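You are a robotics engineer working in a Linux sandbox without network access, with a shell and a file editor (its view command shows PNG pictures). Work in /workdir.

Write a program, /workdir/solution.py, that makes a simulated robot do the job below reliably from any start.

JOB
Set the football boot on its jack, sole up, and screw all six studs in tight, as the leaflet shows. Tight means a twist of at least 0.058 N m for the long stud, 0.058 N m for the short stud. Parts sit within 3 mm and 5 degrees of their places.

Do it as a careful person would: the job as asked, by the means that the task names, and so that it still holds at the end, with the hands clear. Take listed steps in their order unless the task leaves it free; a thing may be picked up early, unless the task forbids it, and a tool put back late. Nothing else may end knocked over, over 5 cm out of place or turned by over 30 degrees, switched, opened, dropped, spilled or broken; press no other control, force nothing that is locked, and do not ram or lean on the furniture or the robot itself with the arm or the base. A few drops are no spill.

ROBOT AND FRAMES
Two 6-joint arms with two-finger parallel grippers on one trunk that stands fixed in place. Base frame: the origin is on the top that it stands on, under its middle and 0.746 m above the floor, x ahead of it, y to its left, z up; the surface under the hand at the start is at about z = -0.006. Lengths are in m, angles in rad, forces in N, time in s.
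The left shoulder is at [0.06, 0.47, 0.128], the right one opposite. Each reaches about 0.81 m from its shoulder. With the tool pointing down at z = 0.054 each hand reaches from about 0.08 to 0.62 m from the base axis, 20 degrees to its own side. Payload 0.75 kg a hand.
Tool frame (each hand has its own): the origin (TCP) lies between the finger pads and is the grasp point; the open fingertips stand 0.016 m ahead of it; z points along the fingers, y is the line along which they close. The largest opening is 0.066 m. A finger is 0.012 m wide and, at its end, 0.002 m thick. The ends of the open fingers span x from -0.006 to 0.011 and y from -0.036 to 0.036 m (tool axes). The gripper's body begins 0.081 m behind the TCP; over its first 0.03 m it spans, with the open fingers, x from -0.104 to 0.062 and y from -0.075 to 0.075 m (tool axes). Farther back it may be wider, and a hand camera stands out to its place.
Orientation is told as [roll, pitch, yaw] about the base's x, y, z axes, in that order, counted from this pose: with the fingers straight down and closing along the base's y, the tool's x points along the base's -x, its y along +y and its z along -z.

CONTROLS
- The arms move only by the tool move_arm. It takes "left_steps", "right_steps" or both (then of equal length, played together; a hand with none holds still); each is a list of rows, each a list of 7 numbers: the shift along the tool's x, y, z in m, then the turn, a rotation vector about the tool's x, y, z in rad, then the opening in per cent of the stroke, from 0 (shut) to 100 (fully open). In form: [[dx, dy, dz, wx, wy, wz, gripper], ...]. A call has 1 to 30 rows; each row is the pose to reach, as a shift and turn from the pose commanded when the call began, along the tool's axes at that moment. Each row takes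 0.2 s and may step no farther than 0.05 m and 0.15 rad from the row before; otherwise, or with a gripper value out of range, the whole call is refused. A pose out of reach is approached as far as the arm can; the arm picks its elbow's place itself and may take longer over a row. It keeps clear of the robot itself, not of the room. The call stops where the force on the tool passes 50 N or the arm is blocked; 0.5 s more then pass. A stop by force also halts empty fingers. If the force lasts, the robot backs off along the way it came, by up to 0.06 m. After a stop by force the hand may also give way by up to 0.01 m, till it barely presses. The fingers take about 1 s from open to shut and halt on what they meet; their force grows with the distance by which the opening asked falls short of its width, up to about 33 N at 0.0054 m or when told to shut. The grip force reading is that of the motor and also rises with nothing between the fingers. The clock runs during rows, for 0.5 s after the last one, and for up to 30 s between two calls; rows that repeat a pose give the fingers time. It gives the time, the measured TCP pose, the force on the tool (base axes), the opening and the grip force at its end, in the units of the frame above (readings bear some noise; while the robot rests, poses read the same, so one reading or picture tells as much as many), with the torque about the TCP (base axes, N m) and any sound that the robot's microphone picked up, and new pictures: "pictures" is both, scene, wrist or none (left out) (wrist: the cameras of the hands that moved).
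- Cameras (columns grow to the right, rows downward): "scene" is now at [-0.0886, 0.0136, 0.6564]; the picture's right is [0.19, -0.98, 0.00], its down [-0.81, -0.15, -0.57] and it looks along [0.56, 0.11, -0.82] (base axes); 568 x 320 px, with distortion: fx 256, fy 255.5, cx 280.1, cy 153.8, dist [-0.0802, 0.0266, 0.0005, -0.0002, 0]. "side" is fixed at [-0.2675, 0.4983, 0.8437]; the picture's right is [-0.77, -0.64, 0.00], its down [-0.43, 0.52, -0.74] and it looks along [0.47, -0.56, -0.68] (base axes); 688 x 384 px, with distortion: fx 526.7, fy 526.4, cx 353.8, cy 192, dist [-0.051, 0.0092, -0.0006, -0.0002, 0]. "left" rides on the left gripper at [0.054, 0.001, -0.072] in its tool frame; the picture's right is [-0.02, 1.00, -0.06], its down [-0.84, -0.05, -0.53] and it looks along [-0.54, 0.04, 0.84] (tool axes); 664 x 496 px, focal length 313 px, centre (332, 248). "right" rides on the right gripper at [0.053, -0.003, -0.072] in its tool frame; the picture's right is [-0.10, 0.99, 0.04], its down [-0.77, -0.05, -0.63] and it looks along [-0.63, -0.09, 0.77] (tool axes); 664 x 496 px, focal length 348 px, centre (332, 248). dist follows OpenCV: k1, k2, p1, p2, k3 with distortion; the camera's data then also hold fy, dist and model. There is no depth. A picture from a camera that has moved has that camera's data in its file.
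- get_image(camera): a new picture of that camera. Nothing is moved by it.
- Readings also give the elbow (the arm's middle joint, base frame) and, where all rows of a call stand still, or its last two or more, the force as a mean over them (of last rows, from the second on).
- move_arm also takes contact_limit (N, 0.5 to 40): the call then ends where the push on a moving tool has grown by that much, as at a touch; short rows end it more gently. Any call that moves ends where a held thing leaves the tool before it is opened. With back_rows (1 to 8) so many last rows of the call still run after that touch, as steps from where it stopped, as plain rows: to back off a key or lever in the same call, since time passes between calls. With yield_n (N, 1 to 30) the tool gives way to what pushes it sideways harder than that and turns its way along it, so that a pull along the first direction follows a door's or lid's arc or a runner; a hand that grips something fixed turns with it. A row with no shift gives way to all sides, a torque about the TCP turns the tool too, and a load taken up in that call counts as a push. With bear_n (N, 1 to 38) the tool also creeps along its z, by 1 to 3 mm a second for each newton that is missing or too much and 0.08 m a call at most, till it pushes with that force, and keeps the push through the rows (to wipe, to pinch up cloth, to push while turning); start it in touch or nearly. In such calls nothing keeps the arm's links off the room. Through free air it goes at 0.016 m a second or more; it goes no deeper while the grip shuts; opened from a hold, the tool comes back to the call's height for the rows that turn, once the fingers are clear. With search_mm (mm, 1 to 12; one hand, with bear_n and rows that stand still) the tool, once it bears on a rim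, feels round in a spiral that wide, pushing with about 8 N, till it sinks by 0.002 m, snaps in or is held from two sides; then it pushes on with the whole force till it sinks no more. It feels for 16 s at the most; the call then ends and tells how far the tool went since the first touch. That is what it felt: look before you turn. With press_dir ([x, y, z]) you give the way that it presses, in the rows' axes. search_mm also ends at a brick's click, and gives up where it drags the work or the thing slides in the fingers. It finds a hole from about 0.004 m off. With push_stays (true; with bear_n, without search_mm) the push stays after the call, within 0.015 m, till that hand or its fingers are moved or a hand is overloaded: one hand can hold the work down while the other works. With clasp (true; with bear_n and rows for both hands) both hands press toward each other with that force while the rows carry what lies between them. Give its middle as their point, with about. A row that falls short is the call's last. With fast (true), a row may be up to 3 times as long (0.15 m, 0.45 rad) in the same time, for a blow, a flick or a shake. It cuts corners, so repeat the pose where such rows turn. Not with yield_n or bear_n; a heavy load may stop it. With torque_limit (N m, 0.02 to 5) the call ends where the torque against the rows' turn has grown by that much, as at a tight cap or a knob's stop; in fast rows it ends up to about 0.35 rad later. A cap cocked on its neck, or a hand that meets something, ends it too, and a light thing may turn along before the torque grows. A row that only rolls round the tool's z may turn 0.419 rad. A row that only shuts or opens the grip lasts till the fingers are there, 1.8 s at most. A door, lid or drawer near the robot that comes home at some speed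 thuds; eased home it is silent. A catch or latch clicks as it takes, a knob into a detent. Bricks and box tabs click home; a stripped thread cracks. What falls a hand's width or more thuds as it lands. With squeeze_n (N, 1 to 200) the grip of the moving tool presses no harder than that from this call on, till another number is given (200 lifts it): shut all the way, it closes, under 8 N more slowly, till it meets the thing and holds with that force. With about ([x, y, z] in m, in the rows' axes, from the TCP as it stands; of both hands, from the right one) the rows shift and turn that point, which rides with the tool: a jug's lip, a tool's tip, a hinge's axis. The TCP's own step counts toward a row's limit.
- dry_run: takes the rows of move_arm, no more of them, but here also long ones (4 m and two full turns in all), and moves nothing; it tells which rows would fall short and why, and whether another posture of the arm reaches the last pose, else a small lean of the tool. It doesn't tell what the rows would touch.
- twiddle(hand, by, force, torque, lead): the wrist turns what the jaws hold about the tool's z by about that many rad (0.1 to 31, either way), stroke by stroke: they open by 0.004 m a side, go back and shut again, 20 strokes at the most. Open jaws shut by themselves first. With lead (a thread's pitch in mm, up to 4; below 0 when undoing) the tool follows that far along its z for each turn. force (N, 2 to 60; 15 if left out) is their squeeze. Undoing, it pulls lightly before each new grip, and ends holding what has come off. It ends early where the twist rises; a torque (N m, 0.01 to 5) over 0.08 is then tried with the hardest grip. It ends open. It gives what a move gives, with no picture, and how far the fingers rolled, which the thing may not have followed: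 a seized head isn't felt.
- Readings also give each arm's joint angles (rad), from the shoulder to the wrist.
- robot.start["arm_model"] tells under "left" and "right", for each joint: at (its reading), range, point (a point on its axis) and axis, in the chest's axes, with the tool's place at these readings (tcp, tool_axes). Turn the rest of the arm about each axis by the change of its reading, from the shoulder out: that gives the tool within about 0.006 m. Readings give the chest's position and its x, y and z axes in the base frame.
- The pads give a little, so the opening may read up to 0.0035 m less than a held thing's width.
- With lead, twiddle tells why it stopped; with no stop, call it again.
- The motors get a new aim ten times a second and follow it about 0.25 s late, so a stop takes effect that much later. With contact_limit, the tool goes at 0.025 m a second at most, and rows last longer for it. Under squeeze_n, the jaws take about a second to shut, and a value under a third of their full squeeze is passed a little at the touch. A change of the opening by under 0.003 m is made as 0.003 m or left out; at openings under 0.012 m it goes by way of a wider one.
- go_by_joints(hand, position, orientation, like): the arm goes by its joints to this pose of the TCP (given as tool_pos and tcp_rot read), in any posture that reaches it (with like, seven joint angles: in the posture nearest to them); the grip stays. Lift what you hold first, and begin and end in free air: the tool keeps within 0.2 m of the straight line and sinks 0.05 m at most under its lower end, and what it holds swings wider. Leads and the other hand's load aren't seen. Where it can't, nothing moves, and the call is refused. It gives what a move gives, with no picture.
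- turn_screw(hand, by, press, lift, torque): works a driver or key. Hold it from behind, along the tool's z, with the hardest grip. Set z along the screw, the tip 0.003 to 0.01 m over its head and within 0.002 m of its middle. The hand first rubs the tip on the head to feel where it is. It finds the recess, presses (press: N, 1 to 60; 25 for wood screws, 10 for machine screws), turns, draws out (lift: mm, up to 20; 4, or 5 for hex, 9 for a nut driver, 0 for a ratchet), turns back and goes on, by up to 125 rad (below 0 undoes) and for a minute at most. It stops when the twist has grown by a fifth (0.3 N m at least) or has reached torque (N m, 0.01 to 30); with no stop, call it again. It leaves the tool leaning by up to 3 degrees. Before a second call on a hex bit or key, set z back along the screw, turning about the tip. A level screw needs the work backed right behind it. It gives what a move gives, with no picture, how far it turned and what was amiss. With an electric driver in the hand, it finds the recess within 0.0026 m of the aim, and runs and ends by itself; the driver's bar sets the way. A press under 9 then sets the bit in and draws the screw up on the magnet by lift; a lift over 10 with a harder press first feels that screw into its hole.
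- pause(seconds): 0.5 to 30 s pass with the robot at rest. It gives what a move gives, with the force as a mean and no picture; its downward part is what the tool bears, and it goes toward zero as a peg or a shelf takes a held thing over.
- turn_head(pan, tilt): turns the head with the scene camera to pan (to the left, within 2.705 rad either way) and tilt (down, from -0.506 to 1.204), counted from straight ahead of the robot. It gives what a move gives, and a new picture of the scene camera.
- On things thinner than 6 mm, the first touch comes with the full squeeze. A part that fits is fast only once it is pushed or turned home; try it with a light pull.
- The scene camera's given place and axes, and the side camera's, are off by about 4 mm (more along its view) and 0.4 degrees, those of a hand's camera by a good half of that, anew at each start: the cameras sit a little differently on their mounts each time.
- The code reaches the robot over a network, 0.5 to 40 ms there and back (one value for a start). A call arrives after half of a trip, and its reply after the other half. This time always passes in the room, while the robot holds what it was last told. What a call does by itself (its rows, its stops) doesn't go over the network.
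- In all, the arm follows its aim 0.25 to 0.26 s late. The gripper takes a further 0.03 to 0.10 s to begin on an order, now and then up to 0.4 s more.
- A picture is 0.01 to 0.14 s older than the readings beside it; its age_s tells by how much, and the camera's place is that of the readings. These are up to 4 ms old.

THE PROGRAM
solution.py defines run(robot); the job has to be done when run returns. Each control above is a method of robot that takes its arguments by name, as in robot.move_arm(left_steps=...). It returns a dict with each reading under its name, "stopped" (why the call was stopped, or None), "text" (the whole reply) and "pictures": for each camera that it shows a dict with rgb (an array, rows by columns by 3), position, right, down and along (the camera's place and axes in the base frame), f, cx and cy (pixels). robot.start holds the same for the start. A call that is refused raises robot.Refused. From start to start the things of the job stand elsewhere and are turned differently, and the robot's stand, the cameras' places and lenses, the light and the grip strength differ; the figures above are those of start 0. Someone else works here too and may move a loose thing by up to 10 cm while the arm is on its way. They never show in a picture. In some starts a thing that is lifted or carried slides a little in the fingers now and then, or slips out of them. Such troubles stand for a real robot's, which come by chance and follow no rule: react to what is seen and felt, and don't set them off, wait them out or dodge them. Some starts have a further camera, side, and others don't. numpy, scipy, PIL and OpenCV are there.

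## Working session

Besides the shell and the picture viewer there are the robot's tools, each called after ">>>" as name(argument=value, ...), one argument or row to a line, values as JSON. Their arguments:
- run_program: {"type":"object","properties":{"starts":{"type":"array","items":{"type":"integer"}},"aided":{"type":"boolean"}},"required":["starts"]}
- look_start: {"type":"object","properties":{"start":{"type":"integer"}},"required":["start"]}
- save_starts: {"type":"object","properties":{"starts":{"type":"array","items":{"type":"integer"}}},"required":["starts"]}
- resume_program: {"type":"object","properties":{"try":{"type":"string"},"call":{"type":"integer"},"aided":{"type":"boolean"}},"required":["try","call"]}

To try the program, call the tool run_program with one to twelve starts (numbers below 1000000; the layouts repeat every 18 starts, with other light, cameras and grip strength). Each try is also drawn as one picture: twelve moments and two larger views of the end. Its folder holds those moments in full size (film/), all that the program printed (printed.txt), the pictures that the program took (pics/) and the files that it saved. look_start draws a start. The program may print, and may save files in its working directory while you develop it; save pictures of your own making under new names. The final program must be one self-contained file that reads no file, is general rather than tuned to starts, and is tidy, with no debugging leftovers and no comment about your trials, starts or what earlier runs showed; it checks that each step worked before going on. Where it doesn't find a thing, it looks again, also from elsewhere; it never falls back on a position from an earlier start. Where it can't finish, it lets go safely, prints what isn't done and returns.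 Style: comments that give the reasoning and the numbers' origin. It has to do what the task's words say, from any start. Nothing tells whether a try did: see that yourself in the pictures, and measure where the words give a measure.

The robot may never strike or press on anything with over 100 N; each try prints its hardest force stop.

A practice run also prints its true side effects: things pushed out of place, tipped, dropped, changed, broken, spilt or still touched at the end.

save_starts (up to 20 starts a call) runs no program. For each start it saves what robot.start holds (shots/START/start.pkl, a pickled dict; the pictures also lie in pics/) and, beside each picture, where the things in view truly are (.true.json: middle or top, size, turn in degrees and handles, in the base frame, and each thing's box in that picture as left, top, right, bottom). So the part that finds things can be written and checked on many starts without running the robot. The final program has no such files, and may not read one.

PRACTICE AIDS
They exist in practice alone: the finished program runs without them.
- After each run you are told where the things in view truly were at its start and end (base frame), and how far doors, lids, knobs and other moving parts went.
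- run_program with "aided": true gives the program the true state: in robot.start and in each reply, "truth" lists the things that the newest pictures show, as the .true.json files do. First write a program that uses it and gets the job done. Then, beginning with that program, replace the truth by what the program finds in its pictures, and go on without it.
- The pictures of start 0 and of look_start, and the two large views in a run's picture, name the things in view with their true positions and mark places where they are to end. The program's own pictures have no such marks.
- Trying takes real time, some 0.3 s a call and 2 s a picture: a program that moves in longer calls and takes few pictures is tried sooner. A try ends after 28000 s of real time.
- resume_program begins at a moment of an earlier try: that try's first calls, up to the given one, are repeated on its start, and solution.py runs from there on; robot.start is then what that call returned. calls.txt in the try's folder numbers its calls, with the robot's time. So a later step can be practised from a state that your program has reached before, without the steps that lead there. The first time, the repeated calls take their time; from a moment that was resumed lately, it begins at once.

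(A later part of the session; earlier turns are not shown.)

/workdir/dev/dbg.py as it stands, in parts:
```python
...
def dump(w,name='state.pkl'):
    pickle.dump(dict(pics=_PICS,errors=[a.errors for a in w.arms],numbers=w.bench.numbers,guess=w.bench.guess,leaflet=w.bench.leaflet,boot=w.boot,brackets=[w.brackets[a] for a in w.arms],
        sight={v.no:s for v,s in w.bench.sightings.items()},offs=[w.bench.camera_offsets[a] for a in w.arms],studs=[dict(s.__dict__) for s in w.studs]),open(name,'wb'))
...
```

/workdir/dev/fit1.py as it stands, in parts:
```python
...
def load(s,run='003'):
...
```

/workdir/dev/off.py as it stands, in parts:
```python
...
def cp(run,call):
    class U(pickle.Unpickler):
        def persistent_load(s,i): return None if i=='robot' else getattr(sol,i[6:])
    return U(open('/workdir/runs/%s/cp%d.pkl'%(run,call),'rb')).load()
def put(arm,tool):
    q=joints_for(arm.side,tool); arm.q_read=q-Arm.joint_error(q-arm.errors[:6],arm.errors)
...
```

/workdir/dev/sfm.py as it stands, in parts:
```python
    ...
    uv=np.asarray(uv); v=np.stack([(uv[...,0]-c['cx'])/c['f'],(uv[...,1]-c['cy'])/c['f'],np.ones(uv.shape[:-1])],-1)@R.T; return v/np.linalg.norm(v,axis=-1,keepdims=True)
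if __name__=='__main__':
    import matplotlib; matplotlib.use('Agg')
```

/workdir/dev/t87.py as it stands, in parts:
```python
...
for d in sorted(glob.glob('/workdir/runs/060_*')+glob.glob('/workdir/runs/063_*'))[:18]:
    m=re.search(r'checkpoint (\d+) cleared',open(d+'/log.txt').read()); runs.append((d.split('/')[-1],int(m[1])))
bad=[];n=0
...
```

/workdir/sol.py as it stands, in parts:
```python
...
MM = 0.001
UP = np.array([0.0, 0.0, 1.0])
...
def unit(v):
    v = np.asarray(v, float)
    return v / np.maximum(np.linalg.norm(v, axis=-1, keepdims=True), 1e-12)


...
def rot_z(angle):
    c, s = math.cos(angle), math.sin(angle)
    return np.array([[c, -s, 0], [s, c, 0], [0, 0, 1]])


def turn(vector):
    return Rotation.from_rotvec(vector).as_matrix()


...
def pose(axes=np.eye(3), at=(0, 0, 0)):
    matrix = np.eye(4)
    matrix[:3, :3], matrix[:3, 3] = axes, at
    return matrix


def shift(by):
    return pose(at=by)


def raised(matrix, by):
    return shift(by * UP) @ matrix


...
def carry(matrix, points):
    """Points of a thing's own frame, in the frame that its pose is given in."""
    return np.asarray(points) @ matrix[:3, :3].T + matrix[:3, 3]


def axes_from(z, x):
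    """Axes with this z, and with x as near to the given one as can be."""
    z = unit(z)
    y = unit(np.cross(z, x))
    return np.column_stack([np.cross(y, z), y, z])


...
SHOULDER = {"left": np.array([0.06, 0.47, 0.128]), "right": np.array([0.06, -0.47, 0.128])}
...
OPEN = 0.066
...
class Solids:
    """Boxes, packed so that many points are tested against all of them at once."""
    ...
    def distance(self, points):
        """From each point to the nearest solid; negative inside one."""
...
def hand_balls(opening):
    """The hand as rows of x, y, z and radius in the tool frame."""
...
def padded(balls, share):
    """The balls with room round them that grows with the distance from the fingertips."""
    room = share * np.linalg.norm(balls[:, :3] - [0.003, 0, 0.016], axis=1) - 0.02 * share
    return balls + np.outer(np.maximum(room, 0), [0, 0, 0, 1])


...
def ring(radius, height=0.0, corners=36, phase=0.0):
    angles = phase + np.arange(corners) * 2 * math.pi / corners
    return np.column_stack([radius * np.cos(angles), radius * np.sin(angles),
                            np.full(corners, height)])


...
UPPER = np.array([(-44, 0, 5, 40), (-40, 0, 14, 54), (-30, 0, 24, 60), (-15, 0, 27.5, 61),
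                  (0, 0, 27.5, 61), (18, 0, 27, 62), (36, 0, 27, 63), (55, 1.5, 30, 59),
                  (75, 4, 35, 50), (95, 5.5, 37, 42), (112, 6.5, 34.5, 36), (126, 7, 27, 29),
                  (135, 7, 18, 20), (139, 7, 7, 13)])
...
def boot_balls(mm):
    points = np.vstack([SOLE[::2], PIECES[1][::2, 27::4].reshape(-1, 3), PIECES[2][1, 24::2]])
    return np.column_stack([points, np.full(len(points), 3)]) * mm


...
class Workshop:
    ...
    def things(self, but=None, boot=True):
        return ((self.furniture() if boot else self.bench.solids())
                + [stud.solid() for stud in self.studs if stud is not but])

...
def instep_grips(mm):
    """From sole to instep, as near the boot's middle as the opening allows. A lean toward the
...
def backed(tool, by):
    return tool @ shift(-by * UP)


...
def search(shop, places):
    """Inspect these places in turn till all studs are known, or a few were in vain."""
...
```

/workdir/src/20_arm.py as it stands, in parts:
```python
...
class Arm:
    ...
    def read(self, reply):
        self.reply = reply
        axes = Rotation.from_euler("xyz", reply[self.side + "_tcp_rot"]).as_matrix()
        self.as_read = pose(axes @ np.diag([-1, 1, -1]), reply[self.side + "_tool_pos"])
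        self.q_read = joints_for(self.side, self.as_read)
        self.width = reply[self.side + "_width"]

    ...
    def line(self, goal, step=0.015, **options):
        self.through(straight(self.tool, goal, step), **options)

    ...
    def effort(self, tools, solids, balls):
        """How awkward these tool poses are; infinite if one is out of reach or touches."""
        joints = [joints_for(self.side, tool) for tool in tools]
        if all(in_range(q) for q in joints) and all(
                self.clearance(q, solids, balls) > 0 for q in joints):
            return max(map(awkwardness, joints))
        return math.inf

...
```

View /workdir/dev/v.png

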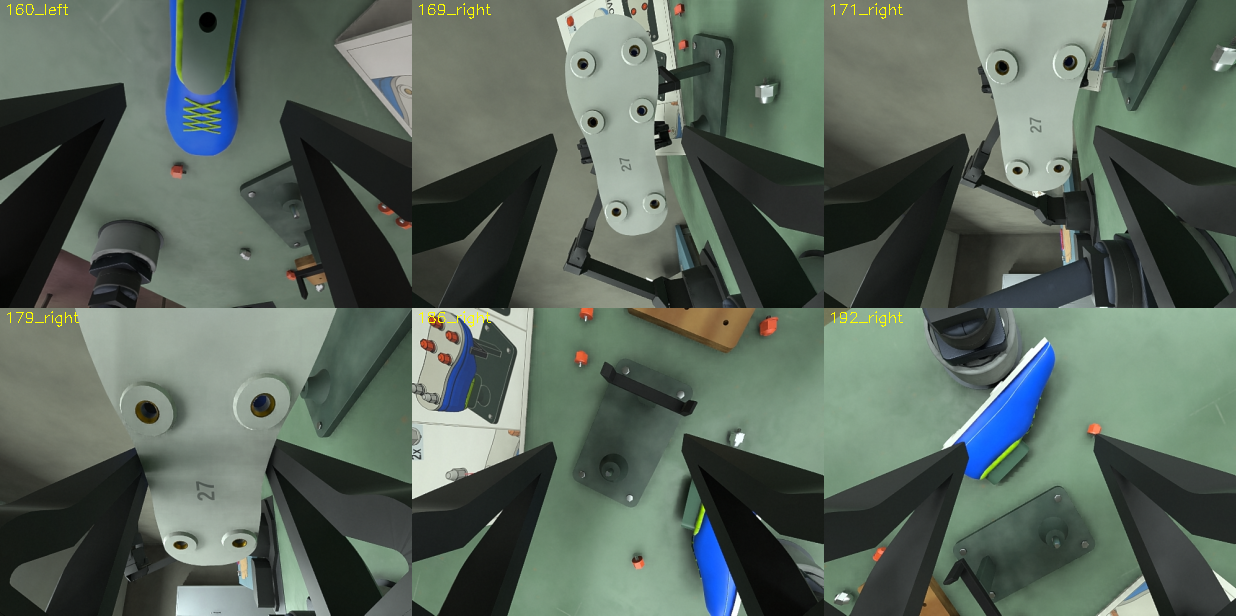

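```bash
cd /workdir && sed -n 1,135p src/50_boot.py; cat dev/dbg.py; cat dev/off.py | head -60; cat build.sh
```

```text
# ----------------------------------------------------------------- the boot
# Its frame: under the last's pin hole, on the plane that it stands on; x toward the toe.

# Cuts across the blue upper: x, y of the middle, half width, top.
UPPER = np.array([(-44, 0, 5, 40), (-40, 0, 14, 54), (-30, 0, 24, 60), (-15, 0, 27.5, 61),
                  (0, 0, 27.5, 61), (18, 0, 27, 62), (36, 0, 27, 63), (55, 1.5, 30, 59),
                  (75, 4, 35, 50), (95, 5.5, 37, 42), (112, 6.5, 34.5, 36), (126, 7, 27, 29),
                  (135, 7, 18, 20), (139, 7, 7, 13)])
WELT, LAST_TOP = 9.0, 80.0
# The mouths of the threaded inserts: four in the forefoot, then two in the heel.
SOCKETS = np.array([(x, y + side * apart, 0) for x, y, apart in
                    ((107.9, 6.1, 20.65), (62.7, 2.35, 20.65), (-18.2, 0, 17.1)) for side in (1, -1)])
INSERT, BOSS = 4.1, 9.6         # radii of the brass and of the raised ring round it
# The sole's outline, 2 mm back from the bosses.
SOLE = np.array([(x, y, 2) for x, y in (
    (-45.1, -6.6), (-43.1, -14), (-39.3, -20.4), (-33.4, -25.1), (-26.3, -27.8), (-2.2, -28.3),
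    (18.1, -26.8), (36.9, -26.8), (50.6, -27.8), (72.3, -32.1), (86.2, -33), (93.8, -32.7),
    (106.3, -30.1), (114, -27.6), (123.4, -22.7), (129.5, -17.7), (133.7, -12), (138.4, -1.5),
    (138.5, 14.1), (136.2, 21.5), (132.9, 27.9), (128.3, 33.3), (122.9, 37.2), (117.6, 39.7),
    (110, 41.5), (98.8, 42.3), (89.5, 42), (82, 40.8), (69.6, 37.6), (49.3, 30.6), (30.7, 27.4),
    (21.9, 26.8), (5.6, 28.1), (-25.5, 28.2), (-33.4, 25.3), (-39.3, 20.4), (-43, 14.3), (-45, 6.6))])


def stadium(back, front, radius, heights):
    return np.vstack([ring(radius, z, 12) + [x, 0, 0] for z in heights
                      for x in (back + radius, front - radius)])


def boot_pieces():
    """The boot as convex pieces of 48 points each: those of sole, upper, and collar with last."""
    angles = np.linspace(0, math.pi, 24)
    reach = (np.abs(np.cos(angles)) ** 2.8 + np.sin(angles) ** 2.8) ** (-1 / 2.8)   # a squarish arch
    x, middle, half, top = UPPER.T[:, :, None]
    layers = []
    for height in (2 + 0 * top, top):
        cuts = np.stack([x + 0 * angles, middle + half * reach * np.cos(angles),
                         WELT + (height - WELT) * reach * np.sin(angles)], -1)
        layers.append(np.hstack([cuts[:-1], cuts[1:]]))
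    return *layers, np.array([stadium(-36, 46, 19, (60, 63)), stadium(-30, 40, 13, (62, LAST_TOP))])


PIECES = boot_pieces()


def boot_solids(frame, mm):
    parts = [((-46, -28, 2), (62, 28, 50), 24), ((-42, -22, 2), (60, 22, 64), 20),
             ((-31, -13.5, 2), (41, 13.5, LAST_TOP), 13), ((52, -33, 2), (140, 44, 28), 34),
             ((40, -24, 2), (118, 33, 42), 24), ((40, -20, 2), (88, 25, 54), 18)]
    return [box(frame, np.array(low) * mm, np.array(high) * mm, rounding * mm)
            for low, high, rounding in parts]


def boot_balls(mm):
    points = np.vstack([SOLE[::2], PIECES[1][::2, 27::4].reshape(-1, 3), PIECES[2][1, 24::2]])
    return np.column_stack([points, np.full(len(points), 3)]) * mm


def blue_patch(view, bench):
    """The largest blue patch on the table, with the gaps that the laces leave closed."""
    blue = is_blue(blur(view.rgb, 0.7)).astype(np.uint8) * view.free
    rows, columns = np.nonzero(blue)
    places = view.on_level(np.column_stack([columns, rows]), bench.table + 0.02)
    blue[rows, columns] = np.all(np.abs(places[:, :2] - [0.3, 0]) < [0.35, 0.5], 1)
    if bench.leaflet is not None:       # it has pictures of the boot
        blue[rows, columns] &= ~Solids(bench.sheet()).hide(view.eye, places)
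    labels, _ = ndimage.label(cv2.dilate(blue, np.ones((7, 7))))
    blue *= labels == 1 + np.argmax(np.bincount(labels.ravel(), blue.ravel(), 2)[1:])
    size = 3 + 2 * int(blue.sum() ** 0.5 / 40)
    return cv2.morphologyEx(blue, cv2.MORPH_CLOSE, np.ones((size, size)))


def blue_overlap(view, patch, boot, mm):
    """0 to 1: how well the blue of a boot at this pose would cover the patch."""
    eye = carry(inverse(boot), view.eye)[2] / mm
    order = (0, 1, 2) if eye > 62 else (0, 2, 1) if eye > WELT else (2, 1, 0)    # far to near
    drawn = np.zeros_like(patch)
    for layer in order:
        pixels = np.clip(view.project(carry(boot, PIECES[layer] * mm)) - 0.5, -3000, 3000)
        for piece in (8 * pixels).astype(np.int32):
            cv2.fillConvexPoly(drawn, cv2.convexHull(piece), int(layer == 1), shift=3)
    drawn &= view.free
    return cv2.countNonZero(drawn & patch) / (1 + cv2.countNonZero(drawn | patch))


def find_boot(views, bench):
    """The boot's pose from the shape of its blue, and how well that fits."""
    patches = [blue_patch(view, bench) for view in views]
    middle = np.array([65, 0, 30]) * bench.mm       # that of the blue

    def placed(row):
        return pose(Rotation.from_euler("xyz", row[3:]).as_matrix(), row[:3]) @ shift(-middle)

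    def score(rows):
        return np.array([np.mean([blue_overlap(view, patch, placed(row), bench.mm)
                                  for view, patch in zip(views, patches)]) for row in rows])

    def best_of(rolls, spread, kept):
        starts = [(*place, roll, 0, way) for roll in rolls for way in np.radians(np.arange(0, 360, 60))]
        rough = sorted((climb(score, start, spread, 5, 25) for start in starts), key=itemgetter(1))
        return max((climb(score, row, 0.4 * spread, 10, 30 * kept) for row, _ in rough[-kept:]),
                   key=itemgetter(1))

    pixel = np.nan_to_num(ndimage.center_of_mass(patches[0] + 1e-9))[::-1]
    place = views[0].on_level(pixel, bench.table + middle[2])
    row, fit = best_of([0], np.array([0.012, 0.012, 0, 0, 0, 0.3]), 1)
    if fit < 0.75:      # a boot that stands on its sole fits by 0.8 to 0.97, so it may have fallen
        fallen, better = best_of([0, 1.8, -1.8, math.pi], np.array([0.012] * 3 + [0.3, 0.2, 0.3]), 3)
        if better > fit + 0.1:
            row, fit = fallen, better
    return placed(row), fit


def dark_marks(view):
    """The middles of dark oval marks on an even, bright ground."""
    blue = blur(view.rgb[..., 2], 0.8)          # brass is dark in blue even where it glints
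    ground = cv2.morphologyEx(blue, cv2.MORPH_CLOSE, np.ones((75, 75)))
    marks, corner = [], np.array(blue.shape[::-1]) - 1
    for share in (0.65, 0.52, 0.4, 0.3):
        dark = (blue < share * ground).astype(np.uint8)
        for contour in cv2.findContours(dark, cv2.RETR_LIST, cv2.CHAIN_APPROX_NONE)[0]:
            hull = cv2.convexHull(contour)[:, 0]
            moments = cv2.moments(hull)
            if not 20 < moments["m00"] < 6000:
                continue
            middle = np.array([moments["m10"], moments["m01"]]) / moments["m00"]
            inner, outer = (sample(blue, np.clip(middle + k * (hull - middle) + 0.5, 1, corner))
                            for k in (0.5, 1.7))
            if np.median(inner) < 0.65 * np.percentile(outer, 10) and all(
                    length(middle - mark) > 2 + 0.5 * moments["m00"] ** 0.5 for mark in marks):
                marks.append(middle + 0.5)
    return np.reshape(marks, (-1, 2))


def match_sole(view, expected, mm, reach):
    """The boot's pose, within `reach` of the expected one, that puts most sockets on marks."""

# ---- development only
import pickle, time, traceback, sys
np.set_printoptions(precision=2,suppress=True,linewidth=200)
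_LOG=open('log.txt','w'); _T0=time.time(); _PICS=[]; _N=[0]; TRUTH=[None]
def say(*a): print('%4d %4.0f'%(_N[0],time.time()-_T0),*a,file=_LOG,flush=True)
class Spy:
    def __init__(s,r): s.r=r; s.start=r.start; s.Refused=r.Refused; TRUTH[0]=r.start.get('truth')
    def __getattr__(s,n):
        def f(**k):
            r=getattr(s.r,n)(**k); _N[0]+=1
            if r.get('truth'): TRUTH[0]=r['truth']
            ex=[l for l in r['text'].split('\n') if not l.startswith(('left_','right_','chest','head','time','truth','taken','pictures','scene','left:','right:','stops so far')) and 'joints allow' not in l]
            if ex and n!='get_image': say('   !',n,[e[:110] for e in ex],*[(h,r[h+'_tool_pos'],r[h+'_joint angles']) for h in ('left','right') if h+'_steps' in k and 'bear_n' not in k])
            return r
        return f
_vi=View.__init__
def _vinit(s,picture,arm=None):
    _vi(s,picture,arm); s.no=len(_PICS); cv2.imwrite('v%03d.png'%s.no,s.rgb[...,::-1])
    _PICS.append(dict(pic={k:v for k,v in picture.items() if k!='rgb'},side=arm and arm.side,reply=arm and {k:v for k,v in arm.reply.items() if k not in('pictures','truth')},errors=arm and arm.errors.copy(),truth=TRUTH[0],call=_N[0],boot=_W[0].__dict__.get('boot') if _W else None,held=arm and arm.held,studs=[dict(x.__dict__) for x in _W[0].__dict__.get('studs',[])] if _W else []))
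View.__init__=_vinit
def near(p,name=''):
    if not TRUTH[0]: return None
    t=min([t for t in TRUTH[0] if name in t['name']] or TRUTH[0],key=lambda t:length(np.array(t['centre'])-p)); return t['name'][:5],t['centre'],t['yaw'],t['tilt']
def dump(w,name='state.pkl'):
    pickle.dump(dict(pics=_PICS,errors=[a.errors for a in w.arms],numbers=w.bench.numbers,guess=w.bench.guess,leaflet=w.bench.leaflet,boot=w.boot,brackets=[w.brackets[a] for a in w.arms],
        sight={v.no:s for v,s in w.bench.sightings.items()},offs=[w.bench.camera_offsets[a] for a in w.arms],studs=[dict(s.__dict__) for s in w.studs]),open(name,'wb'))
import copy,io,shutil,os
class _P(pickle.Pickler):
    def persistent_id(s,o):
        if isinstance(o,Spy): return 'robot'
        if isinstance(o,type) and o.__name__ in globals() and globals()[o.__name__] is o and o.__module__==View.__module__: return 'class '+o.__name__
def save(w,tag=''):
    """checkpoint of the whole Workshop, to resume from this call"""
    keep=w.bench.sightings; w.bench.sightings={}
    with open('cp%d.pkl'%_N[0],'wb') as f: _P(f).dump(w)
    w.bench.sightings=keep; say('checkpoint',_N[0],tag); dump(w)
def restore(robot,run,call):
    spy=Spy(robot)
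    class U(pickle.Unpickler):
        def persistent_load(s,i): return spy if i=='robot' else globals()[i[6:]]
    w=U(open('/workdir/runs/%s/cp%d.pkl'%(run,call),'rb')).load(); _N[0]=call; _W.append(w)
    for a in w.arms:
        old=a.q_read; a.read(robot.start); say('restored',a.side,(a.q_read-old)*1e3)
    return w
def told(a): r=a.reply; s=a.side; return 'w%.1f g%.0f F%s T%s %s'%(a.width*1e3,r[s+'_grip_force'],np.round(r[s+'_wrist_force'],1),np.round(r[s+'_wrist_torque'],2),r['stopped'] or '')
def tboot():
    t=[t for t in TRUTH[0] or [] if 'boot' in t['name']]; return t and (t[0]['centre'],t[0]['yaw'],t[0]['tilt'])
def _fmt(a):
    if isinstance(a,(float,np.floating)): return '%.3f'%a
    if isinstance(a,Stud): return 'est y%d t%d | truth %s'%(np.degrees(heading(a.frame[:3,2] if a.frame[2,2]<.95 else a.frame[:3,0])),np.degrees(math.acos(np.clip(a.frame[2,2],-1,1))),near(a.place))
    if isinstance(a,Arm): return told(a)+' sag'+str(np.round(a.sag*1e3))
    return a
def note(*a):
    say(*map(_fmt,a))
    if _PICS: _PICS[-1].setdefault('note',[]).append([dict(x.__dict__) if isinstance(x,Stud) else x for x in a if not isinstance(x,(Arm,Exception))])
def checkpoint(w,tag): save(w,tag)
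_W=[]; _wi=Workshop.__init__
def _winit(s,r): _W.append(s); _wi(s,r)
Workshop.__init__=_winit
_run=run
def run(robot):
    try: _run(Spy(robot))
    except Exception: say(traceback.format_exc()); print(traceback.format_exc()[-300:])
    dump(_W[0])
# offline: rebuild a Workshop and its views from a run directory
import sys,pickle,os; sys.path.insert(0,'/workdir')
from sol import *
import sol
np.set_printoptions(precision=2,suppress=True,linewidth=200)
class FakeRobot:
    def __init__(s,start): s.start=start
def load(run,name='state.pkl'):
    d='/workdir/runs/'+run; S=pickle.load(open(d+'/'+name,'rb'))
    w=Workshop(FakeRobot(pickle.load(open('/workdir/shots/0/start.pkl','rb'))))
    for a,e,b,o in zip(w.arms,S['errors'],S['brackets'],S['offs']): a.errors=e; w.brackets[a]=b; w.bench.camera_offsets[a]=o
    w.bench.numbers,w.bench.guess,w.bench.leaflet,w.boot=S['numbers'],S['guess'],S['leaflet'],S['boot']
    V=[]
    for k,p in enumerate(S['pics']):
        arm=p['side'] and getattr(w,p['side'])
        if arm: arm.read(p['reply'])
        f=d+'/v%03d.png'%k
        v=View(dict(p['pic'],rgb=cv2.imread(f)[...,::-1]),arm); v.no=k; v.truth=p['truth']; v.call=p['call']; v.note=p.get('note') or []; v.boot=p.get('boot'); v.held=p.get('held'); v.studs=p.get('studs'); V.append(v)
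    w.bench.sightings={V[k]:s for k,s in S['sight'].items() if k<len(V)}
    return w,V,S
def ortho(v,o,ex,ey,xr,yr,s=4,grid=10,gamma=0.65):
    xs=np.arange(xr[0],xr[1],1/s); ys=np.arange(yr[1],yr[0],-1/s); gx,gy=np.meshgrid(xs,ys)
    P=np.asarray(o)+gx[...,None]*np.asarray(ex)/1e3+gy[...,None]*np.asarray(ey)/1e3; uv=v.project(P).astype(np.float32)-.5
    im=cv2.remap(v.rgb[...,::-1].copy(),uv[...,0],uv[...,1],cv2.INTER_CUBIC); im=(255*(im/255.)**gamma).astype(np.uint8)
    for x in range(int(np.ceil(xr[0]/grid))*grid,xr[1],grid):
        for y in range(int(np.ceil(yr[0]/grid))*grid,yr[1],grid): cv2.drawMarker(im,(int((x-xr[0])*s),int((yr[1]-y)*s)),(0,255,255) if x and y else (0,0,255),0,3)
        if x%(2*grid)==0: cv2.putText(im,str(x),(int((x-xr[0])*s)-8,10),0,0.35,(255,255,255))
    for y in range(int(np.ceil(yr[0]/grid))*grid,yr[1],grid): cv2.putText(im,str(y),(0,int((yr[1]-y)*s)+3),0,0.35,(255,255,255))
    return im
def tile(ims,cols,out='/workdir/dev/v.png'):
    if os.path.exists(out): os.remove(out)
    h=max(i.shape[0] for i in ims); w=max(i.shape[1] for i in ims); M=np.zeros(((len(ims)+cols-1)//cols*h,cols*w,3),np.uint8)
    for k,i in enumerate(ims): M[k//cols*h:k//cols*h+i.shape[0],k%cols*w:k%cols*w+i.shape[1]]=i
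    cv2.imwrite(out,M)
def crop(v,p,half=None,size=240,pts=(),label='',gamma=0.7):
    c=v.project(p); half=half or max(12,0.02*v.pixels_per_m(p)); s=size/2/half
    g=(np.arange(size)+.5)/s-half; uv=(np.stack(np.meshgrid(g,g),-1)+c-.5).astype(np.float32)
    im=cv2.remap(v.rgb[...,::-1].copy(),uv,None,cv2.INTER_CUBIC); im=(255*(im/255.)**gamma).astype(np.uint8)
    for P,col in zip(pts,((255,0,255),(0,255,255),(255,255,0))):
        for u in (v.project(P).reshape(-1,2)-c+half)*s:
            if np.abs(u).max()<5000: cv2.circle(im,(int(u[0]),int(u[1])),0 if len(P)>30 else 2,col,-1)
    cv2.putText(im,'%s %s'%(v.no,label),(2,11),0,0.4,(0,255,255)); return im
def note(*a): pass
sol.note=note
if os.path.exists('/workdir/dev/v.png'): os.remove('/workdir/dev/v.png')
def cp(run,call):
    class U(pickle.Unpickler):
        def persistent_load(s,i): return None if i=='robot' else getattr(sol,i[6:])
    return U(open('/workdir/runs/%s/cp%d.pkl'%(run,call),'rb')).load()
def put(arm,tool):
    q=joints_for(arm.side,tool); arm.q_read=q-Arm.joint_error(q-arm.errors[:6],arm.errors)
def studs_of(S): 
    out=[]
    for d in S:
        s=Stud(d['kind'],d['frame'],d['mm']); s.__dict__.update(d); out.append(s)
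    return out
#!/bin/bash
cd /workdir; cat src/[0-9]*.py > sol.py; cat sol.py "$@" > solution.py; python3 -m py_compile solution.py
```

```bash
cd /workdir && sed -n 1,240p src/10_geometry.py | grep -v '^$' | sed -n 1,215p
```

```text
# ---------------------------------------------------------------- geometry
# A pose is a 4 x 4 matrix that takes a thing's own frame into the base frame.
def unit(v):
    v = np.asarray(v, float)
    return v / np.maximum(np.linalg.norm(v, axis=-1, keepdims=True), 1e-12)
def length(v):
    return float(np.linalg.norm(v))
def rot_y(angle):
    c, s = math.cos(angle), math.sin(angle)
    return np.array([[c, 0, s], [0, 1, 0], [-s, 0, c]])
def rot_z(angle):
    c, s = math.cos(angle), math.sin(angle)
    return np.array([[c, -s, 0], [s, c, 0], [0, 0, 1]])
def turn(vector):
    return Rotation.from_rotvec(vector).as_matrix()
def turn_of(matrix):
    return Rotation.from_matrix(matrix[:3, :3]).as_rotvec()
def pose(axes=np.eye(3), at=(0, 0, 0)):
    matrix = np.eye(4)
    matrix[:3, :3], matrix[:3, 3] = axes, at
    return matrix
def shift(by):
    return pose(at=by)
def raised(matrix, by):
    return shift(by * UP) @ matrix
def inverse(matrix):
    return pose(matrix[:3, :3].T, -matrix[:3, :3].T @ matrix[:3, 3])
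def carry(matrix, points):
    """Points of a thing's own frame, in the frame that its pose is given in."""
    return np.asarray(points) @ matrix[:3, :3].T + matrix[:3, 3]
def axes_from(z, x):
    """Axes with this z, and with x as near to the given one as can be."""
    z = unit(z)
    y = unit(np.cross(z, x))
    return np.column_stack([np.cross(y, z), y, z])
def heading(vector):
    return math.atan2(vector[1], vector[0])
def angle_between(a, b):
    return math.acos(np.clip(unit(a) @ unit(b), -1, 1))
def between(a, b, part):
    axes = a[:3, :3] @ turn(part * turn_of(inverse(a) @ b))
    return pose(axes, a[:3, 3] + part * (b[:3, 3] - a[:3, 3]))
def straight(a, b, step, turn_step=0.12):
    """Poses on the straight way from a to b, a itself left out."""
    way = inverse(a) @ b
    count = max(1, math.ceil(max(length(way[:3, 3]) / step, length(turn_of(way)) / turn_step)))
    return [between(a, b, k / count) for k in range(1, count + 1)]
def varied(matrix, changes):
    """One pose for each row of changes: a shift and a turn, in the pose's own axes."""
    steps = np.tile(np.eye(4), (len(changes), 1, 1))
    steps[:, :3, 3], steps[:, :3, :3] = changes[:, :3], turn(changes[:, 3:6])
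    return matrix @ steps
def count_near(place, places):
    return sum(length(place - other) < 0.01 for other in places)
def grid(*axes):
    return np.stack(np.meshgrid(*axes, indexing="ij"), -1)
def climb(score, start, spread, rounds=8, count=120):
    """Maximise a score of many rows of numbers at once, by sampling round the best ones."""
    best, spread = np.array(start, float), np.array(spread, float)
    middle, top = best, -np.inf
    for _ in range(rounds):
        trials = middle + spread * RANDOM.standard_normal((count, len(best)))
        trials[0], trials[1] = best, middle
        values = score(trials)
        elite = trials[np.argsort(-values)[:max(5, count // 12)]]
        best, middle, top = elite[0], elite.mean(0), values.max()
        spread = 0.35 * spread + 0.65 * elite.std(0)
    return best, float(top)
# -------------------------------------------------------------- kinematics
# Links and ranges are those of robot.start["arm_model"]. The six angles are waist, shoulder,
# elbow, forearm roll, wrist bend and wrist roll, counted as the right arm counts them.
SHOULDER = {"left": np.array([0.06, 0.47, 0.128]), "right": np.array([0.06, -0.47, 0.128])}
UPPER_ARM, CRANK, FOREARM, HAND = 0.3059, 0.196, 0.3, 0.1998
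# Inside the true ranges, and off the stretched elbow and wrist, where the arm is ill to steer.
LOWEST = np.array([-2.9, -1.6, 0.5, -2.85, 0.3, -2.85])
HIGHEST = np.array([2.9, 1.15, 3.0, 2.85, 2.08, 2.85])
OPEN = 0.066
def chain(side, q):
    """The elbow, the wrist and the tool's pose at these joint angles."""
    waist = rot_z(q[0])
    elbow = SHOULDER[side] + UPPER_ARM * (waist @ rot_y(q[1] + CRANK))[:, 2]
    forearm = waist @ rot_y(q[1] + q[2])
    wrist = elbow + FOREARM * forearm[:, 2]
    tool = forearm @ rot_z(q[3]) @ rot_y(q[4]) @ rot_z(q[5])
    return elbow, wrist, pose(tool, wrist + HAND * tool[:, 2])
def tool_pose(side, q):
    return chain(side, q)[2]
def joints_for(side, tool):
    """The joint angles for a tool pose, elbow up; out of reach, the elbow comes out straight."""
    wrist = tool[:3, 3] - HAND * tool[:3, 2] - SHOULDER[side]
    cosine = (wrist @ wrist - UPPER_ARM ** 2 - FOREARM ** 2) / (2 * UPPER_ARM * FOREARM)
    bend = math.acos(min(1, max(-1, cosine)))
    lean = (math.atan2(math.hypot(wrist[0], wrist[1]), wrist[2])
            - math.atan2(FOREARM * math.sin(bend), UPPER_ARM + FOREARM * math.cos(bend)))
    rest = (rot_z(heading(wrist)) @ rot_y(lean + bend)).T @ tool[:3, :3]
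    return np.array([heading(wrist), lean - CRANK, bend + CRANK, heading(rest[:, 2]),
                     math.acos(min(1, max(-1, rest[2, 2]))), math.atan2(rest[2, 1], -rest[2, 0])])
def in_range(q):
    return bool(np.all(q >= LOWEST) and np.all(q <= HIGHEST))
def awkwardness(q):
    """0 for an easy posture; grows by 1 for each joint that is at the end of its range."""
    room = np.minimum(q - LOWEST, HIGHEST - q)
    return float(np.sum(np.clip(1 - room / 0.5, 0, None) ** 2) + 0.05 * q[3] ** 2)
# --------------------------------------------------------------- obstacles
def box(frame, low, high, rounding=0.0):
    """A solid between two corners in a frame, its upright edges rounded by this radius."""
    low, high = np.array(low, float), np.array(high, float)
    return frame @ shift((low + high) / 2), (high - low) / 2, rounding
def rod(a, b, radius):
    frame = pose(axes_from(np.subtract(b, a), [0.3, 1, 0.1]), a)
    return box(frame, [-radius, -radius, 0], [radius, radius, length(np.subtract(b, a))], radius)
class Solids:
    """Boxes, packed so that many points are tested against all of them at once."""
    def __init__(self, boxes):
        backs = np.array([inverse(frame) for frame, _, _ in boxes])
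        self.axes, self.offsets = backs[:, :3, :3], backs[:, :3, 3:]
        self.halves = np.array([half for _, half, _ in boxes])[:, :, None]
        self.roundings = np.array([rounding for _, _, rounding in boxes])[:, None]
    def local(self, points):
        return self.axes @ np.reshape(points, (-1, 3)).T + self.offsets
    def distance(self, points):
        """From each point to the nearest solid; negative inside one."""
        x, y, z = (np.abs(self.local(points)) - self.halves).transpose(1, 0, 2)
        x, y = x + self.roundings, y + self.roundings
        flat = np.where((x > 0) & (y > 0), np.sqrt(x * x + y * y), np.maximum(x, y))
        flat -= self.roundings
        out = np.where((flat > 0) & (z > 0), np.sqrt(flat * flat + z * z), np.maximum(flat, z))
        return out.min(0)
    def hide(self, eye, points):
        """Which points have a solid between them and the eye."""
        start = self.local(eye)
        way = self.local(points) - start + 1e-12
        first, second = (-self.halves - start) / way, (self.halves - start) / way
        enter, leave = np.minimum(first, second).max(1), np.maximum(first, second).min(1)
        return ((enter < leave) & (enter < 1) & (leave > 0)).any(0)
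def finger_points(opening, sign):
    """Points on one finger in the tool frame: a wedge, as measured in pictures of the hand."""
    points = []
    for z in (16, 12, 8, 3, -3, -10, -18, -27, -37, -48, -60):
        low, high = -2 - 0.36 * (16 - z), 7.7 + 0.27 * (16 - z)
        outside = np.interp(z, [-60, -40, 0, 16], [29, 24, 7.8, 2.3])
        across = np.linspace(low, high, 3 + int((high - low) / 13))
        points += [(x, y, z) for x in across for y in (0.1 * min(16 - z, 40), outside)]
    return (np.array(points) * MM + [0, opening / 2, 0]) * [1, sign, 1]
def hand_balls(opening):
    """The hand as rows of x, y, z and radius in the tool frame."""
    fingers = np.vstack([finger_points(opening, 1), finger_points(opening, -1)])
    body = [(x, y, -98, 20) for x in (-18, 18) for y in (-60, -30, 0, 30, 60)]     # the rail
    body += [(52, 0, -76, 11), (45, 0, -92, 13)]                                   # the camera
    body += [(x, y, z, 20) for x, z in ((-50, -112), (-70, -100), (-86, -104), (-86, -130), (-50, -140))
             for y in (-7, 7)]                                                     # the bracket
    body += [(0, 0, z, 40) for z in (-135, -165, -200)]                            # the motors
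    # The farther from the tip, the coarser the points lie, so they get some thickness there.
    return np.vstack([np.column_stack([fingers, 0.06 * (0.016 - fingers[:, 2])]),
                      np.array(body) * MM])
def moved_balls(frame, balls):
    return np.column_stack([carry(frame, balls[:, :3]), balls[:, 3]])
def padded(balls, share):
    """The balls with room round them that grows with the distance from the fingertips."""
    room = share * np.linalg.norm(balls[:, :3] - [0.003, 0, 0.016], axis=1) - 0.02 * share
    return balls + np.outer(np.maximum(room, 0), [0, 0, 0, 1])
def cheapest(choices):
    """Of rows that begin with a cost, the rest of the best one; None if all are infinite."""
    best = min(choices, key=itemgetter(0), default=[math.inf])
    return best[1:] if best[0] < math.inf else None
```

```bash
cd /workdir && for d in runs/08[01]_* runs/077_* runs/090_*; do echo -n "$d: "; grep -h "checkpoint.*cleared" $d/log.txt 2>/dev/null | awk '{printf "%s ", $4}'; ls $d/cp*.pkl 2>/dev/null | wc -l; done; nproc; free -g | head -2
```

```text
runs/080_start283: 0
runs/081_start290: 102 14
runs/081_start291: 148 14
runs/081_start292: 81 14
runs/081_start293: 124 14
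runs/081_start294: 114 14
runs/081_start295: 116 14
runs/081_start296: 135 14
runs/081_start297: 176 14
runs/081_start298: 94 14
runs/081_start299: 173 14
runs/081_start300: 146 14
runs/081_start301: 112 14
runs/077_start276: 124 14
runs/077_start277: 107 14
runs/077_start278: 133 14
runs/077_start279: 120 14
runs/077_start280: 91 14
runs/077_start281: 173 15
runs/077_start282: 129 14
runs/077_start283: 97 13
runs/077_start284: 157 14
runs/077_start285: 140 14
runs/077_start286: 141 14
runs/077_start289: 94 14
runs/090_start17: 144 14
runs/090_start308: 111 14
runs/090_start7: 114 14
2
               total        used        free      shared  buff/cache   available
Mem:               3           0           3           0           0           3
```

```bash
cd /workdir && grep -H " boot 0\.\| boot close" runs/*/log.txt | grep -v '1\.\]$\|1\. *\]$' | cut -c1-140 | awk -F: '{c[$1]++; if(c[$1]<=2) print}' | head -40; echo; grep -H "nearer" runs/08[01]*/log.txt runs/077*/log.txt | cut -c1-100 | awk '{printf "%s %s %s %s | ", $5,$6,$7,$8}'
```

```text
runs/008_start0/log.txt:  35   61 boot 0.6898084579264369 [274.46 183.16  32.39] -161.28176233057332 ([0.278, 0.18, 0.034], -162.0, 180)
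runs/008_start0/log.txt:  37   63 boot 0.13470523371787443 [273.52 182.32  32.39] -161.11197694818296 ([0.278, 0.18, 0.034], -162.0, 180)
runs/008_start3/log.txt:  36   61 boot 0.1824876491244191 [168.72  56.97  35.3 ] 8.839470958656102 ([0.241, 0.068, 0.035], -172.0, 180)
runs/008_start3/log.txt:  39   65 boot 0.4747522980993265 [245.64  67.1   35.3 ] -172.90988828564664 ([0.241, 0.068, 0.035], -172.0, 180)
runs/020_start0/log.txt: 232  316 boot 0.896 0.008
runs/020_start0/log.txt: 235  322 boot close 0.513 0.171
runs/020_start1/log.txt: 242  349 boot 0.937 0.009
runs/020_start1/log.txt: 244  353 boot close 0.840 0.000
runs/020_start2/log.txt: 203  306 boot 0.963 0.002
runs/020_start2/log.txt: 205  309 boot close 0.905 0.000
runs/026_start0/log.txt: 107  254 boot 0.949 0.008
runs/026_start0/log.txt: 109  257 boot close 0.881 0.002
runs/026_start1/log.txt:  83  207 boot 0.949 0.010
runs/026_start1/log.txt:  85  212 boot close 0.854 0.001
runs/026_start2/log.txt:  82  211 boot 0.962 0.004
runs/026_start2/log.txt:  84  214 boot close 0.899 0.000
runs/026_start24/log.txt:  89  222 boot 0.943 0.009
runs/026_start24/log.txt:  92  228 boot close 0.824 0.004
runs/026_start3/log.txt: 164  348 boot 0.957 0.015
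runs/026_start3/log.txt: 167  354 boot close 0.861 0.001
runs/026_start32/log.txt: 133  313 boot 0.895 0.007
runs/026_start32/log.txt: 135  316 boot close 0.772 0.002
runs/026_start4/log.txt:  86  209 boot 0.858 0.013
runs/026_start4/log.txt:  88  215 boot close 0.803 0.000
runs/026_start5/log.txt: 114  270 boot 0.936 0.013
runs/026_start5/log.txt: 116  272 boot close 0.868 0.000
runs/026_start8/log.txt: 114  258 boot 0.915 0.004
runs/026_start8/log.txt: 116  261 boot close 0.876 0.001
runs/026_start9/log.txt:  86  221 boot 0.956 0.011
runs/026_start9/log.txt:  88  227 boot close 0.898 0.000
runs/027_start10/log.txt:  84  189 boot 0.872 0.007
runs/027_start10/log.txt:  86  192 boot close 0.838 0.000
runs/027_start11/log.txt: 133  309 boot 0.803 0.015
runs/027_start11/log.txt: 135  312 boot close 0.747 0.001
runs/027_start12/log.txt: 124  266 boot 0.948 0.010
runs/027_start12/log.txt: 126  271 boot close 0.900 0.001
runs/027_start13/log.txt: 114  259 boot 0.920 0.003
runs/027_start13/log.txt: 117  265 boot close 0.841 0.000
runs/027_start14/log.txt: 131  305 boot 0.872 0.004
runs/027_start14/log.txt: 133  308 boot close 0.763 0.001

0.614 [180.21 -90.2 144.75] | 0.641 [348.15 120.81 122.04] | 0.613 [161.29 -97.78 168.3 | 0.661 [316.09 60.62 138.44] | 0.665 [329.13 -26.54 141.53] | 0.586 [282.4 -4.15 139.07] | 0.579 [131.49 132.85 160.69] | 0.655 [181.78 134.84 162.83] | 0.590 [208.94 -22.59 146.27] | 0.646 [210.08 -22.8 128.66] | 0.592 [190.42 -44.79 143.11] | 0.659 [312.55 46.65 149.92] | 0.680 [346.08 45.99 128.34] | 0.633 [166.36 121.39 131.22] | 0.579 [165.51 144.16 156.85] | 0.646 [148.58 123.13 165.82] | 0.692 [343. -87.07 149.72] | 0.720 [325.76 121.69 143.77] | 0.693 [310.06 177.88 152.99] | 0.648 [350.93 -26.43 149.81] | 0.628 [170.57 -46.02 155.93] | 0.607 [207.26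 14.76 164.88] | 0.645 [301.84 -8.4 153.63] | 0.589 [293.56 68.89 115.77] | 
```

```bash
cd /workdir && python3 - <<'E'
import glob,re
import numpy as np
n=0;tot=0
for f in sorted(glob.glob('runs/0[3-9]*/log.txt')):
    t=open(f).read()
    if 'cleared' in t: tot+=1
    for l in t.split('\n'):
        m=re.search(r' boot (\d\.\d+) (\d\.\d+) \[([^\]]*)\]',l)
        if m:
            v=np.array(m.group(3).split(),float)
            if v[2]<.9: print(f[5:-8],l.split()[0],m.group(1),v); break
print(tot)
E
grep -l "left the tool\|slipped\|no longer in" runs/0[3-9]*/log.txt | wc -l; grep -h "TROUBLE" runs/0[3-9]*/log.txt | cut -c10-90 | sed 's/[0-9.]\+/N/g' | sort | uniq -c | sort -rn | head -24
```

```text
031_start38 146 0.926 [ 0.13 -0.97 -0.18]
034_start59 627 0.916 [ 0.11 -0.81  0.58]
034_start64 496 0.938 [ 0.25 -0.97 -0.04]
038_start90 523 0.944 [0.22 0.97 0.01]
040_start128 142 0.956 [ 0.    1.   -0.08]
047_start128 131 0.961 [-0.03  1.   -0.08]
048_start128 142 0.950 [ 0.1   0.98 -0.15]
049_start128 142 0.961 [0.12 0.99 0.05]
050_start38 147 0.928 [ 0.1  -0.97 -0.2 ]
051_start135 312 0.167 [-0.17  0.08 -0.98]
059_start209 201 0.934 [-0.05 -1.    0.08]
183
22
     38  TROUBLE there is no free place to lay a stud
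     25  TROUBLE a short stud no longer lies as it was seen
     21  TROUBLE the boot lies where the fingers cannot get round it
     20  TROUBLE no short stud lies within reach
     14  TROUBLE the sole is not to be seen where it should be
     14  TROUBLE the fingers have no hold on the standing stud
     14  TROUBLE the boot does not go onto the pin
     13  TROUBLE the boot is not to be seen standing on the table
     11  TROUBLE the right arm was stopped in row N (right hand): the force on the tool p
     10  TROUBLE the left arm was stopped in row N (left hand): the held thing left the t
      9  TROUBLE the fingers did not close on the short stud
      9  TROUBLE the fingers did not close on the long stud
      9  TROUBLE the boot is not to be seen
      8  TROUBLE the boot is no longer where it was seen
      8  TROUBLE a long stud no longer lies as it was seen
      7  TROUBLE no long stud lies within reach
      6  TROUBLE the right arm finds no clear way
      6  TROUBLE the long stud sits badly in the fingers
      5  TROUBLE the sole of the lifted boot is not to be seen
      5  TROUBLE the right arm was stopped in row N (right hand): the held thing left the
      5  TROUBLE the right arm was stopped in row N (right hand): the held thing left th
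      4  TROUBLE the short stud does not stand in its socket
      3  TROUBLE the long stud has fallen out of its socket
      3  TROUBLE the left arm was stopped in row N (left hand): the held thing left the 
```

```bash
cd /workdir && cp -r src dev/src_ctx16 && cat > dev/t101.py <<'E'
import sys,glob,re,time
sys.path.insert(0,'/workdir/dev')
from off import *
def shops():
    seen=set()
    for d in sorted(glob.glob('/workdir/runs/081_*')+glob.glob('/workdir/runs/077_*')+glob.glob('/workdir/runs/090_*')):
        n=int(d.split('start')[1])%18
        if n in seen: continue
        seen.add(n)
        c=re.search(r'checkpoint (\d+) cleared',open(d+'/log.txt').read())
        w=cp(d.split('/')[-1],int(c.group(1)))
        for a in w.arms: put(a,pose(np.diag([-1.0,1,-1]),SHOULDER[a.side]+[0.24,0,0.14])); a.opening=OPEN; a.width=OPEN
        yield n,w
def fallen(w,R):
    mm=w.bench.mm; pts=boot_balls(mm)[:,:3]
    S=Solids([s for s in w.things(boot=False) if s[1].max()<0.9 or s[1][0]>1.5])
    while True:
        up=unit([R.uniform(0,.13),R.choice([-1,1]),R.uniform(-.2,0)])
        A=rot_z(R.uniform(0,6.28))@axes_from(up,[1,0,0]).T
        B=pose(A,R.uniform([.08,-.15,0],[.42,.28,0]))@shift(-np.array([47,5,40])*mm)
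        B=raised(B,w.bench.table-carry(B,pts)[:,2].min())
        for k in range(25):
            if S.distance(carry(B,pts)).min()>0: return B
            B=max((shift(d)@B for d in ring(0.002,0,12)),key=lambda B:np.minimum(S.distance(carry(B,pts)),0.001).sum())
def grip_cost(w,B,grips=None,arm=None,lift=0.13):
    arm=arm or w.left; solids,balls=Solids(w.things(boot=False)),padded(hand_balls(OPEN),0.1)
    return min(lean+arm.effort([B@g,backed(B@g,.06),raised(B@g,lift+.01)],solids,balls) for lean,g in grips or instep_grips(w.bench.mm))
if __name__=='__main__':
    R=np.random.default_rng(1); bad=[];tot=0
    for n,w in shops():
        for k in range(30):
            B=fallen(w,R); tot+=1
            if grip_cost(w,B)==math.inf: bad.append((n,B))
    print(len(bad),tot)
    pickle.dump(bad,open('/workdir/dev/bad_boots.pkl','wb'))
    im=np.zeros((500,600,3),np.uint8)
    f=lambda p:(int(300-p[1]*1000),int(490-p[0]*1000))
    cv2.circle(im,f([0,0]),60,(255,255,255))
    for n,B in bad:
        a,b,c=carry(B,np.array([(-45,0,0),(138,0,0),(0,0,80)])*MM)
        cv2.line(im,f(a),f(b),(255,255,255)); cv2.line(im,f(b),f(c),(255,120,0)); cv2.line(im,f(a),f(c),(255,120,0))
    cv2.imwrite('/workdir/dev/v.png',im)
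E
time python3 dev/t101.py
```

```text
79 510
real	0m13.660s
user	0m13.224s
sys	0m0.193s
```

View /workdir/dev/v.png

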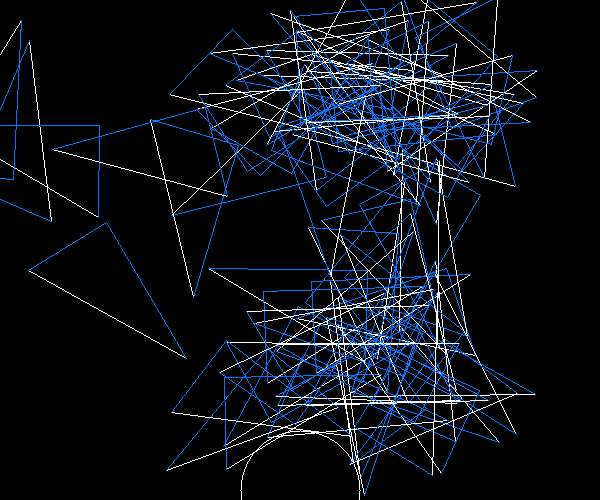

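```bash
cd /workdir && cat dev/ed.py; cat > dev/t102.py <<'E'
import sys,time
sys.path.insert(0,'/workdir/dev')
from t101 import *
def toe_grips(mm,xs,tilts):
    for x in xs:
        y,top=(np.interp(x,UPPER[:,0],UPPER[:,k]) for k in (1,3))
        for side,way,lean,tilt in itertools.product((1,-1),(1,-1),np.linspace(-0.6,0.6,5),tilts):
            yield (abs(lean)+3*abs(tilt),pose(turn([tilt,0,0])@axes_from(side*rot_z(lean)[:,1],[way,0,0]),np.array([x,y,top/2+1])*mm)@shift((10*mm-0.016)*UP),min(OPEN,(top+16)*mm))
bad=pickle.load(open('/workdir/dev/bad_boots.pkl','rb'))
W=dict(shops())
for xs,tilts,op in (((72,),(0,),1),((72,95,112),(0,),1),((72,95,112),(0,),0),((72,95,112),(0,.25,-.25),1),((72,95,112),(0,.25,-.25),0)):
    ok=0
    for n,B in bad:
        w=W[n]; S=Solids(w.things(boot=False))
        ok+=any(a.effort([B@g,backed(B@g,.06)],S,padded(hand_balls(OPEN if op else o),.1))<math.inf for _,g,o in toe_grips(w.bench.mm,xs,tilts) for a in w.arms if (B@g)[2,2]<0)
    print(xs,tilts,'open' if op else 'narrow',ok,len(bad))
E
time python3 dev/t102.py
```

```text
def sub(f,a,b,n=1):
    f='/workdir/'+f; s=open(f).read(); assert s.count(a)>=1,(f,a)
    assert n==0 or s.count(a)==1,('many',f,a); open(f,'w').write(s.replace(a,b))
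def app(f,t): open('/workdir/'+f,'a').write(t)
def cut(f,a,b,new):
    """replace from the start of a up to (not including) b"""
    f='/workdir/'+f; s=open(f).read(); i=s.index(a); j=s.index(b,i+1) if b else len(s); open(f,'w').write(s[:i]+new+s[j:])
(72,) (0,) open 51 79
(72, 95, 112) (0,) open 67 79
(72, 95, 112) (0,) narrow 69 79
(72, 95, 112) (0, 0.25, -0.25) open 76 79
(72, 95, 112) (0, 0.25, -0.25) narrow 78 79
real	0m5.453s
user	0m5.450s
sys	0m0.086s
```

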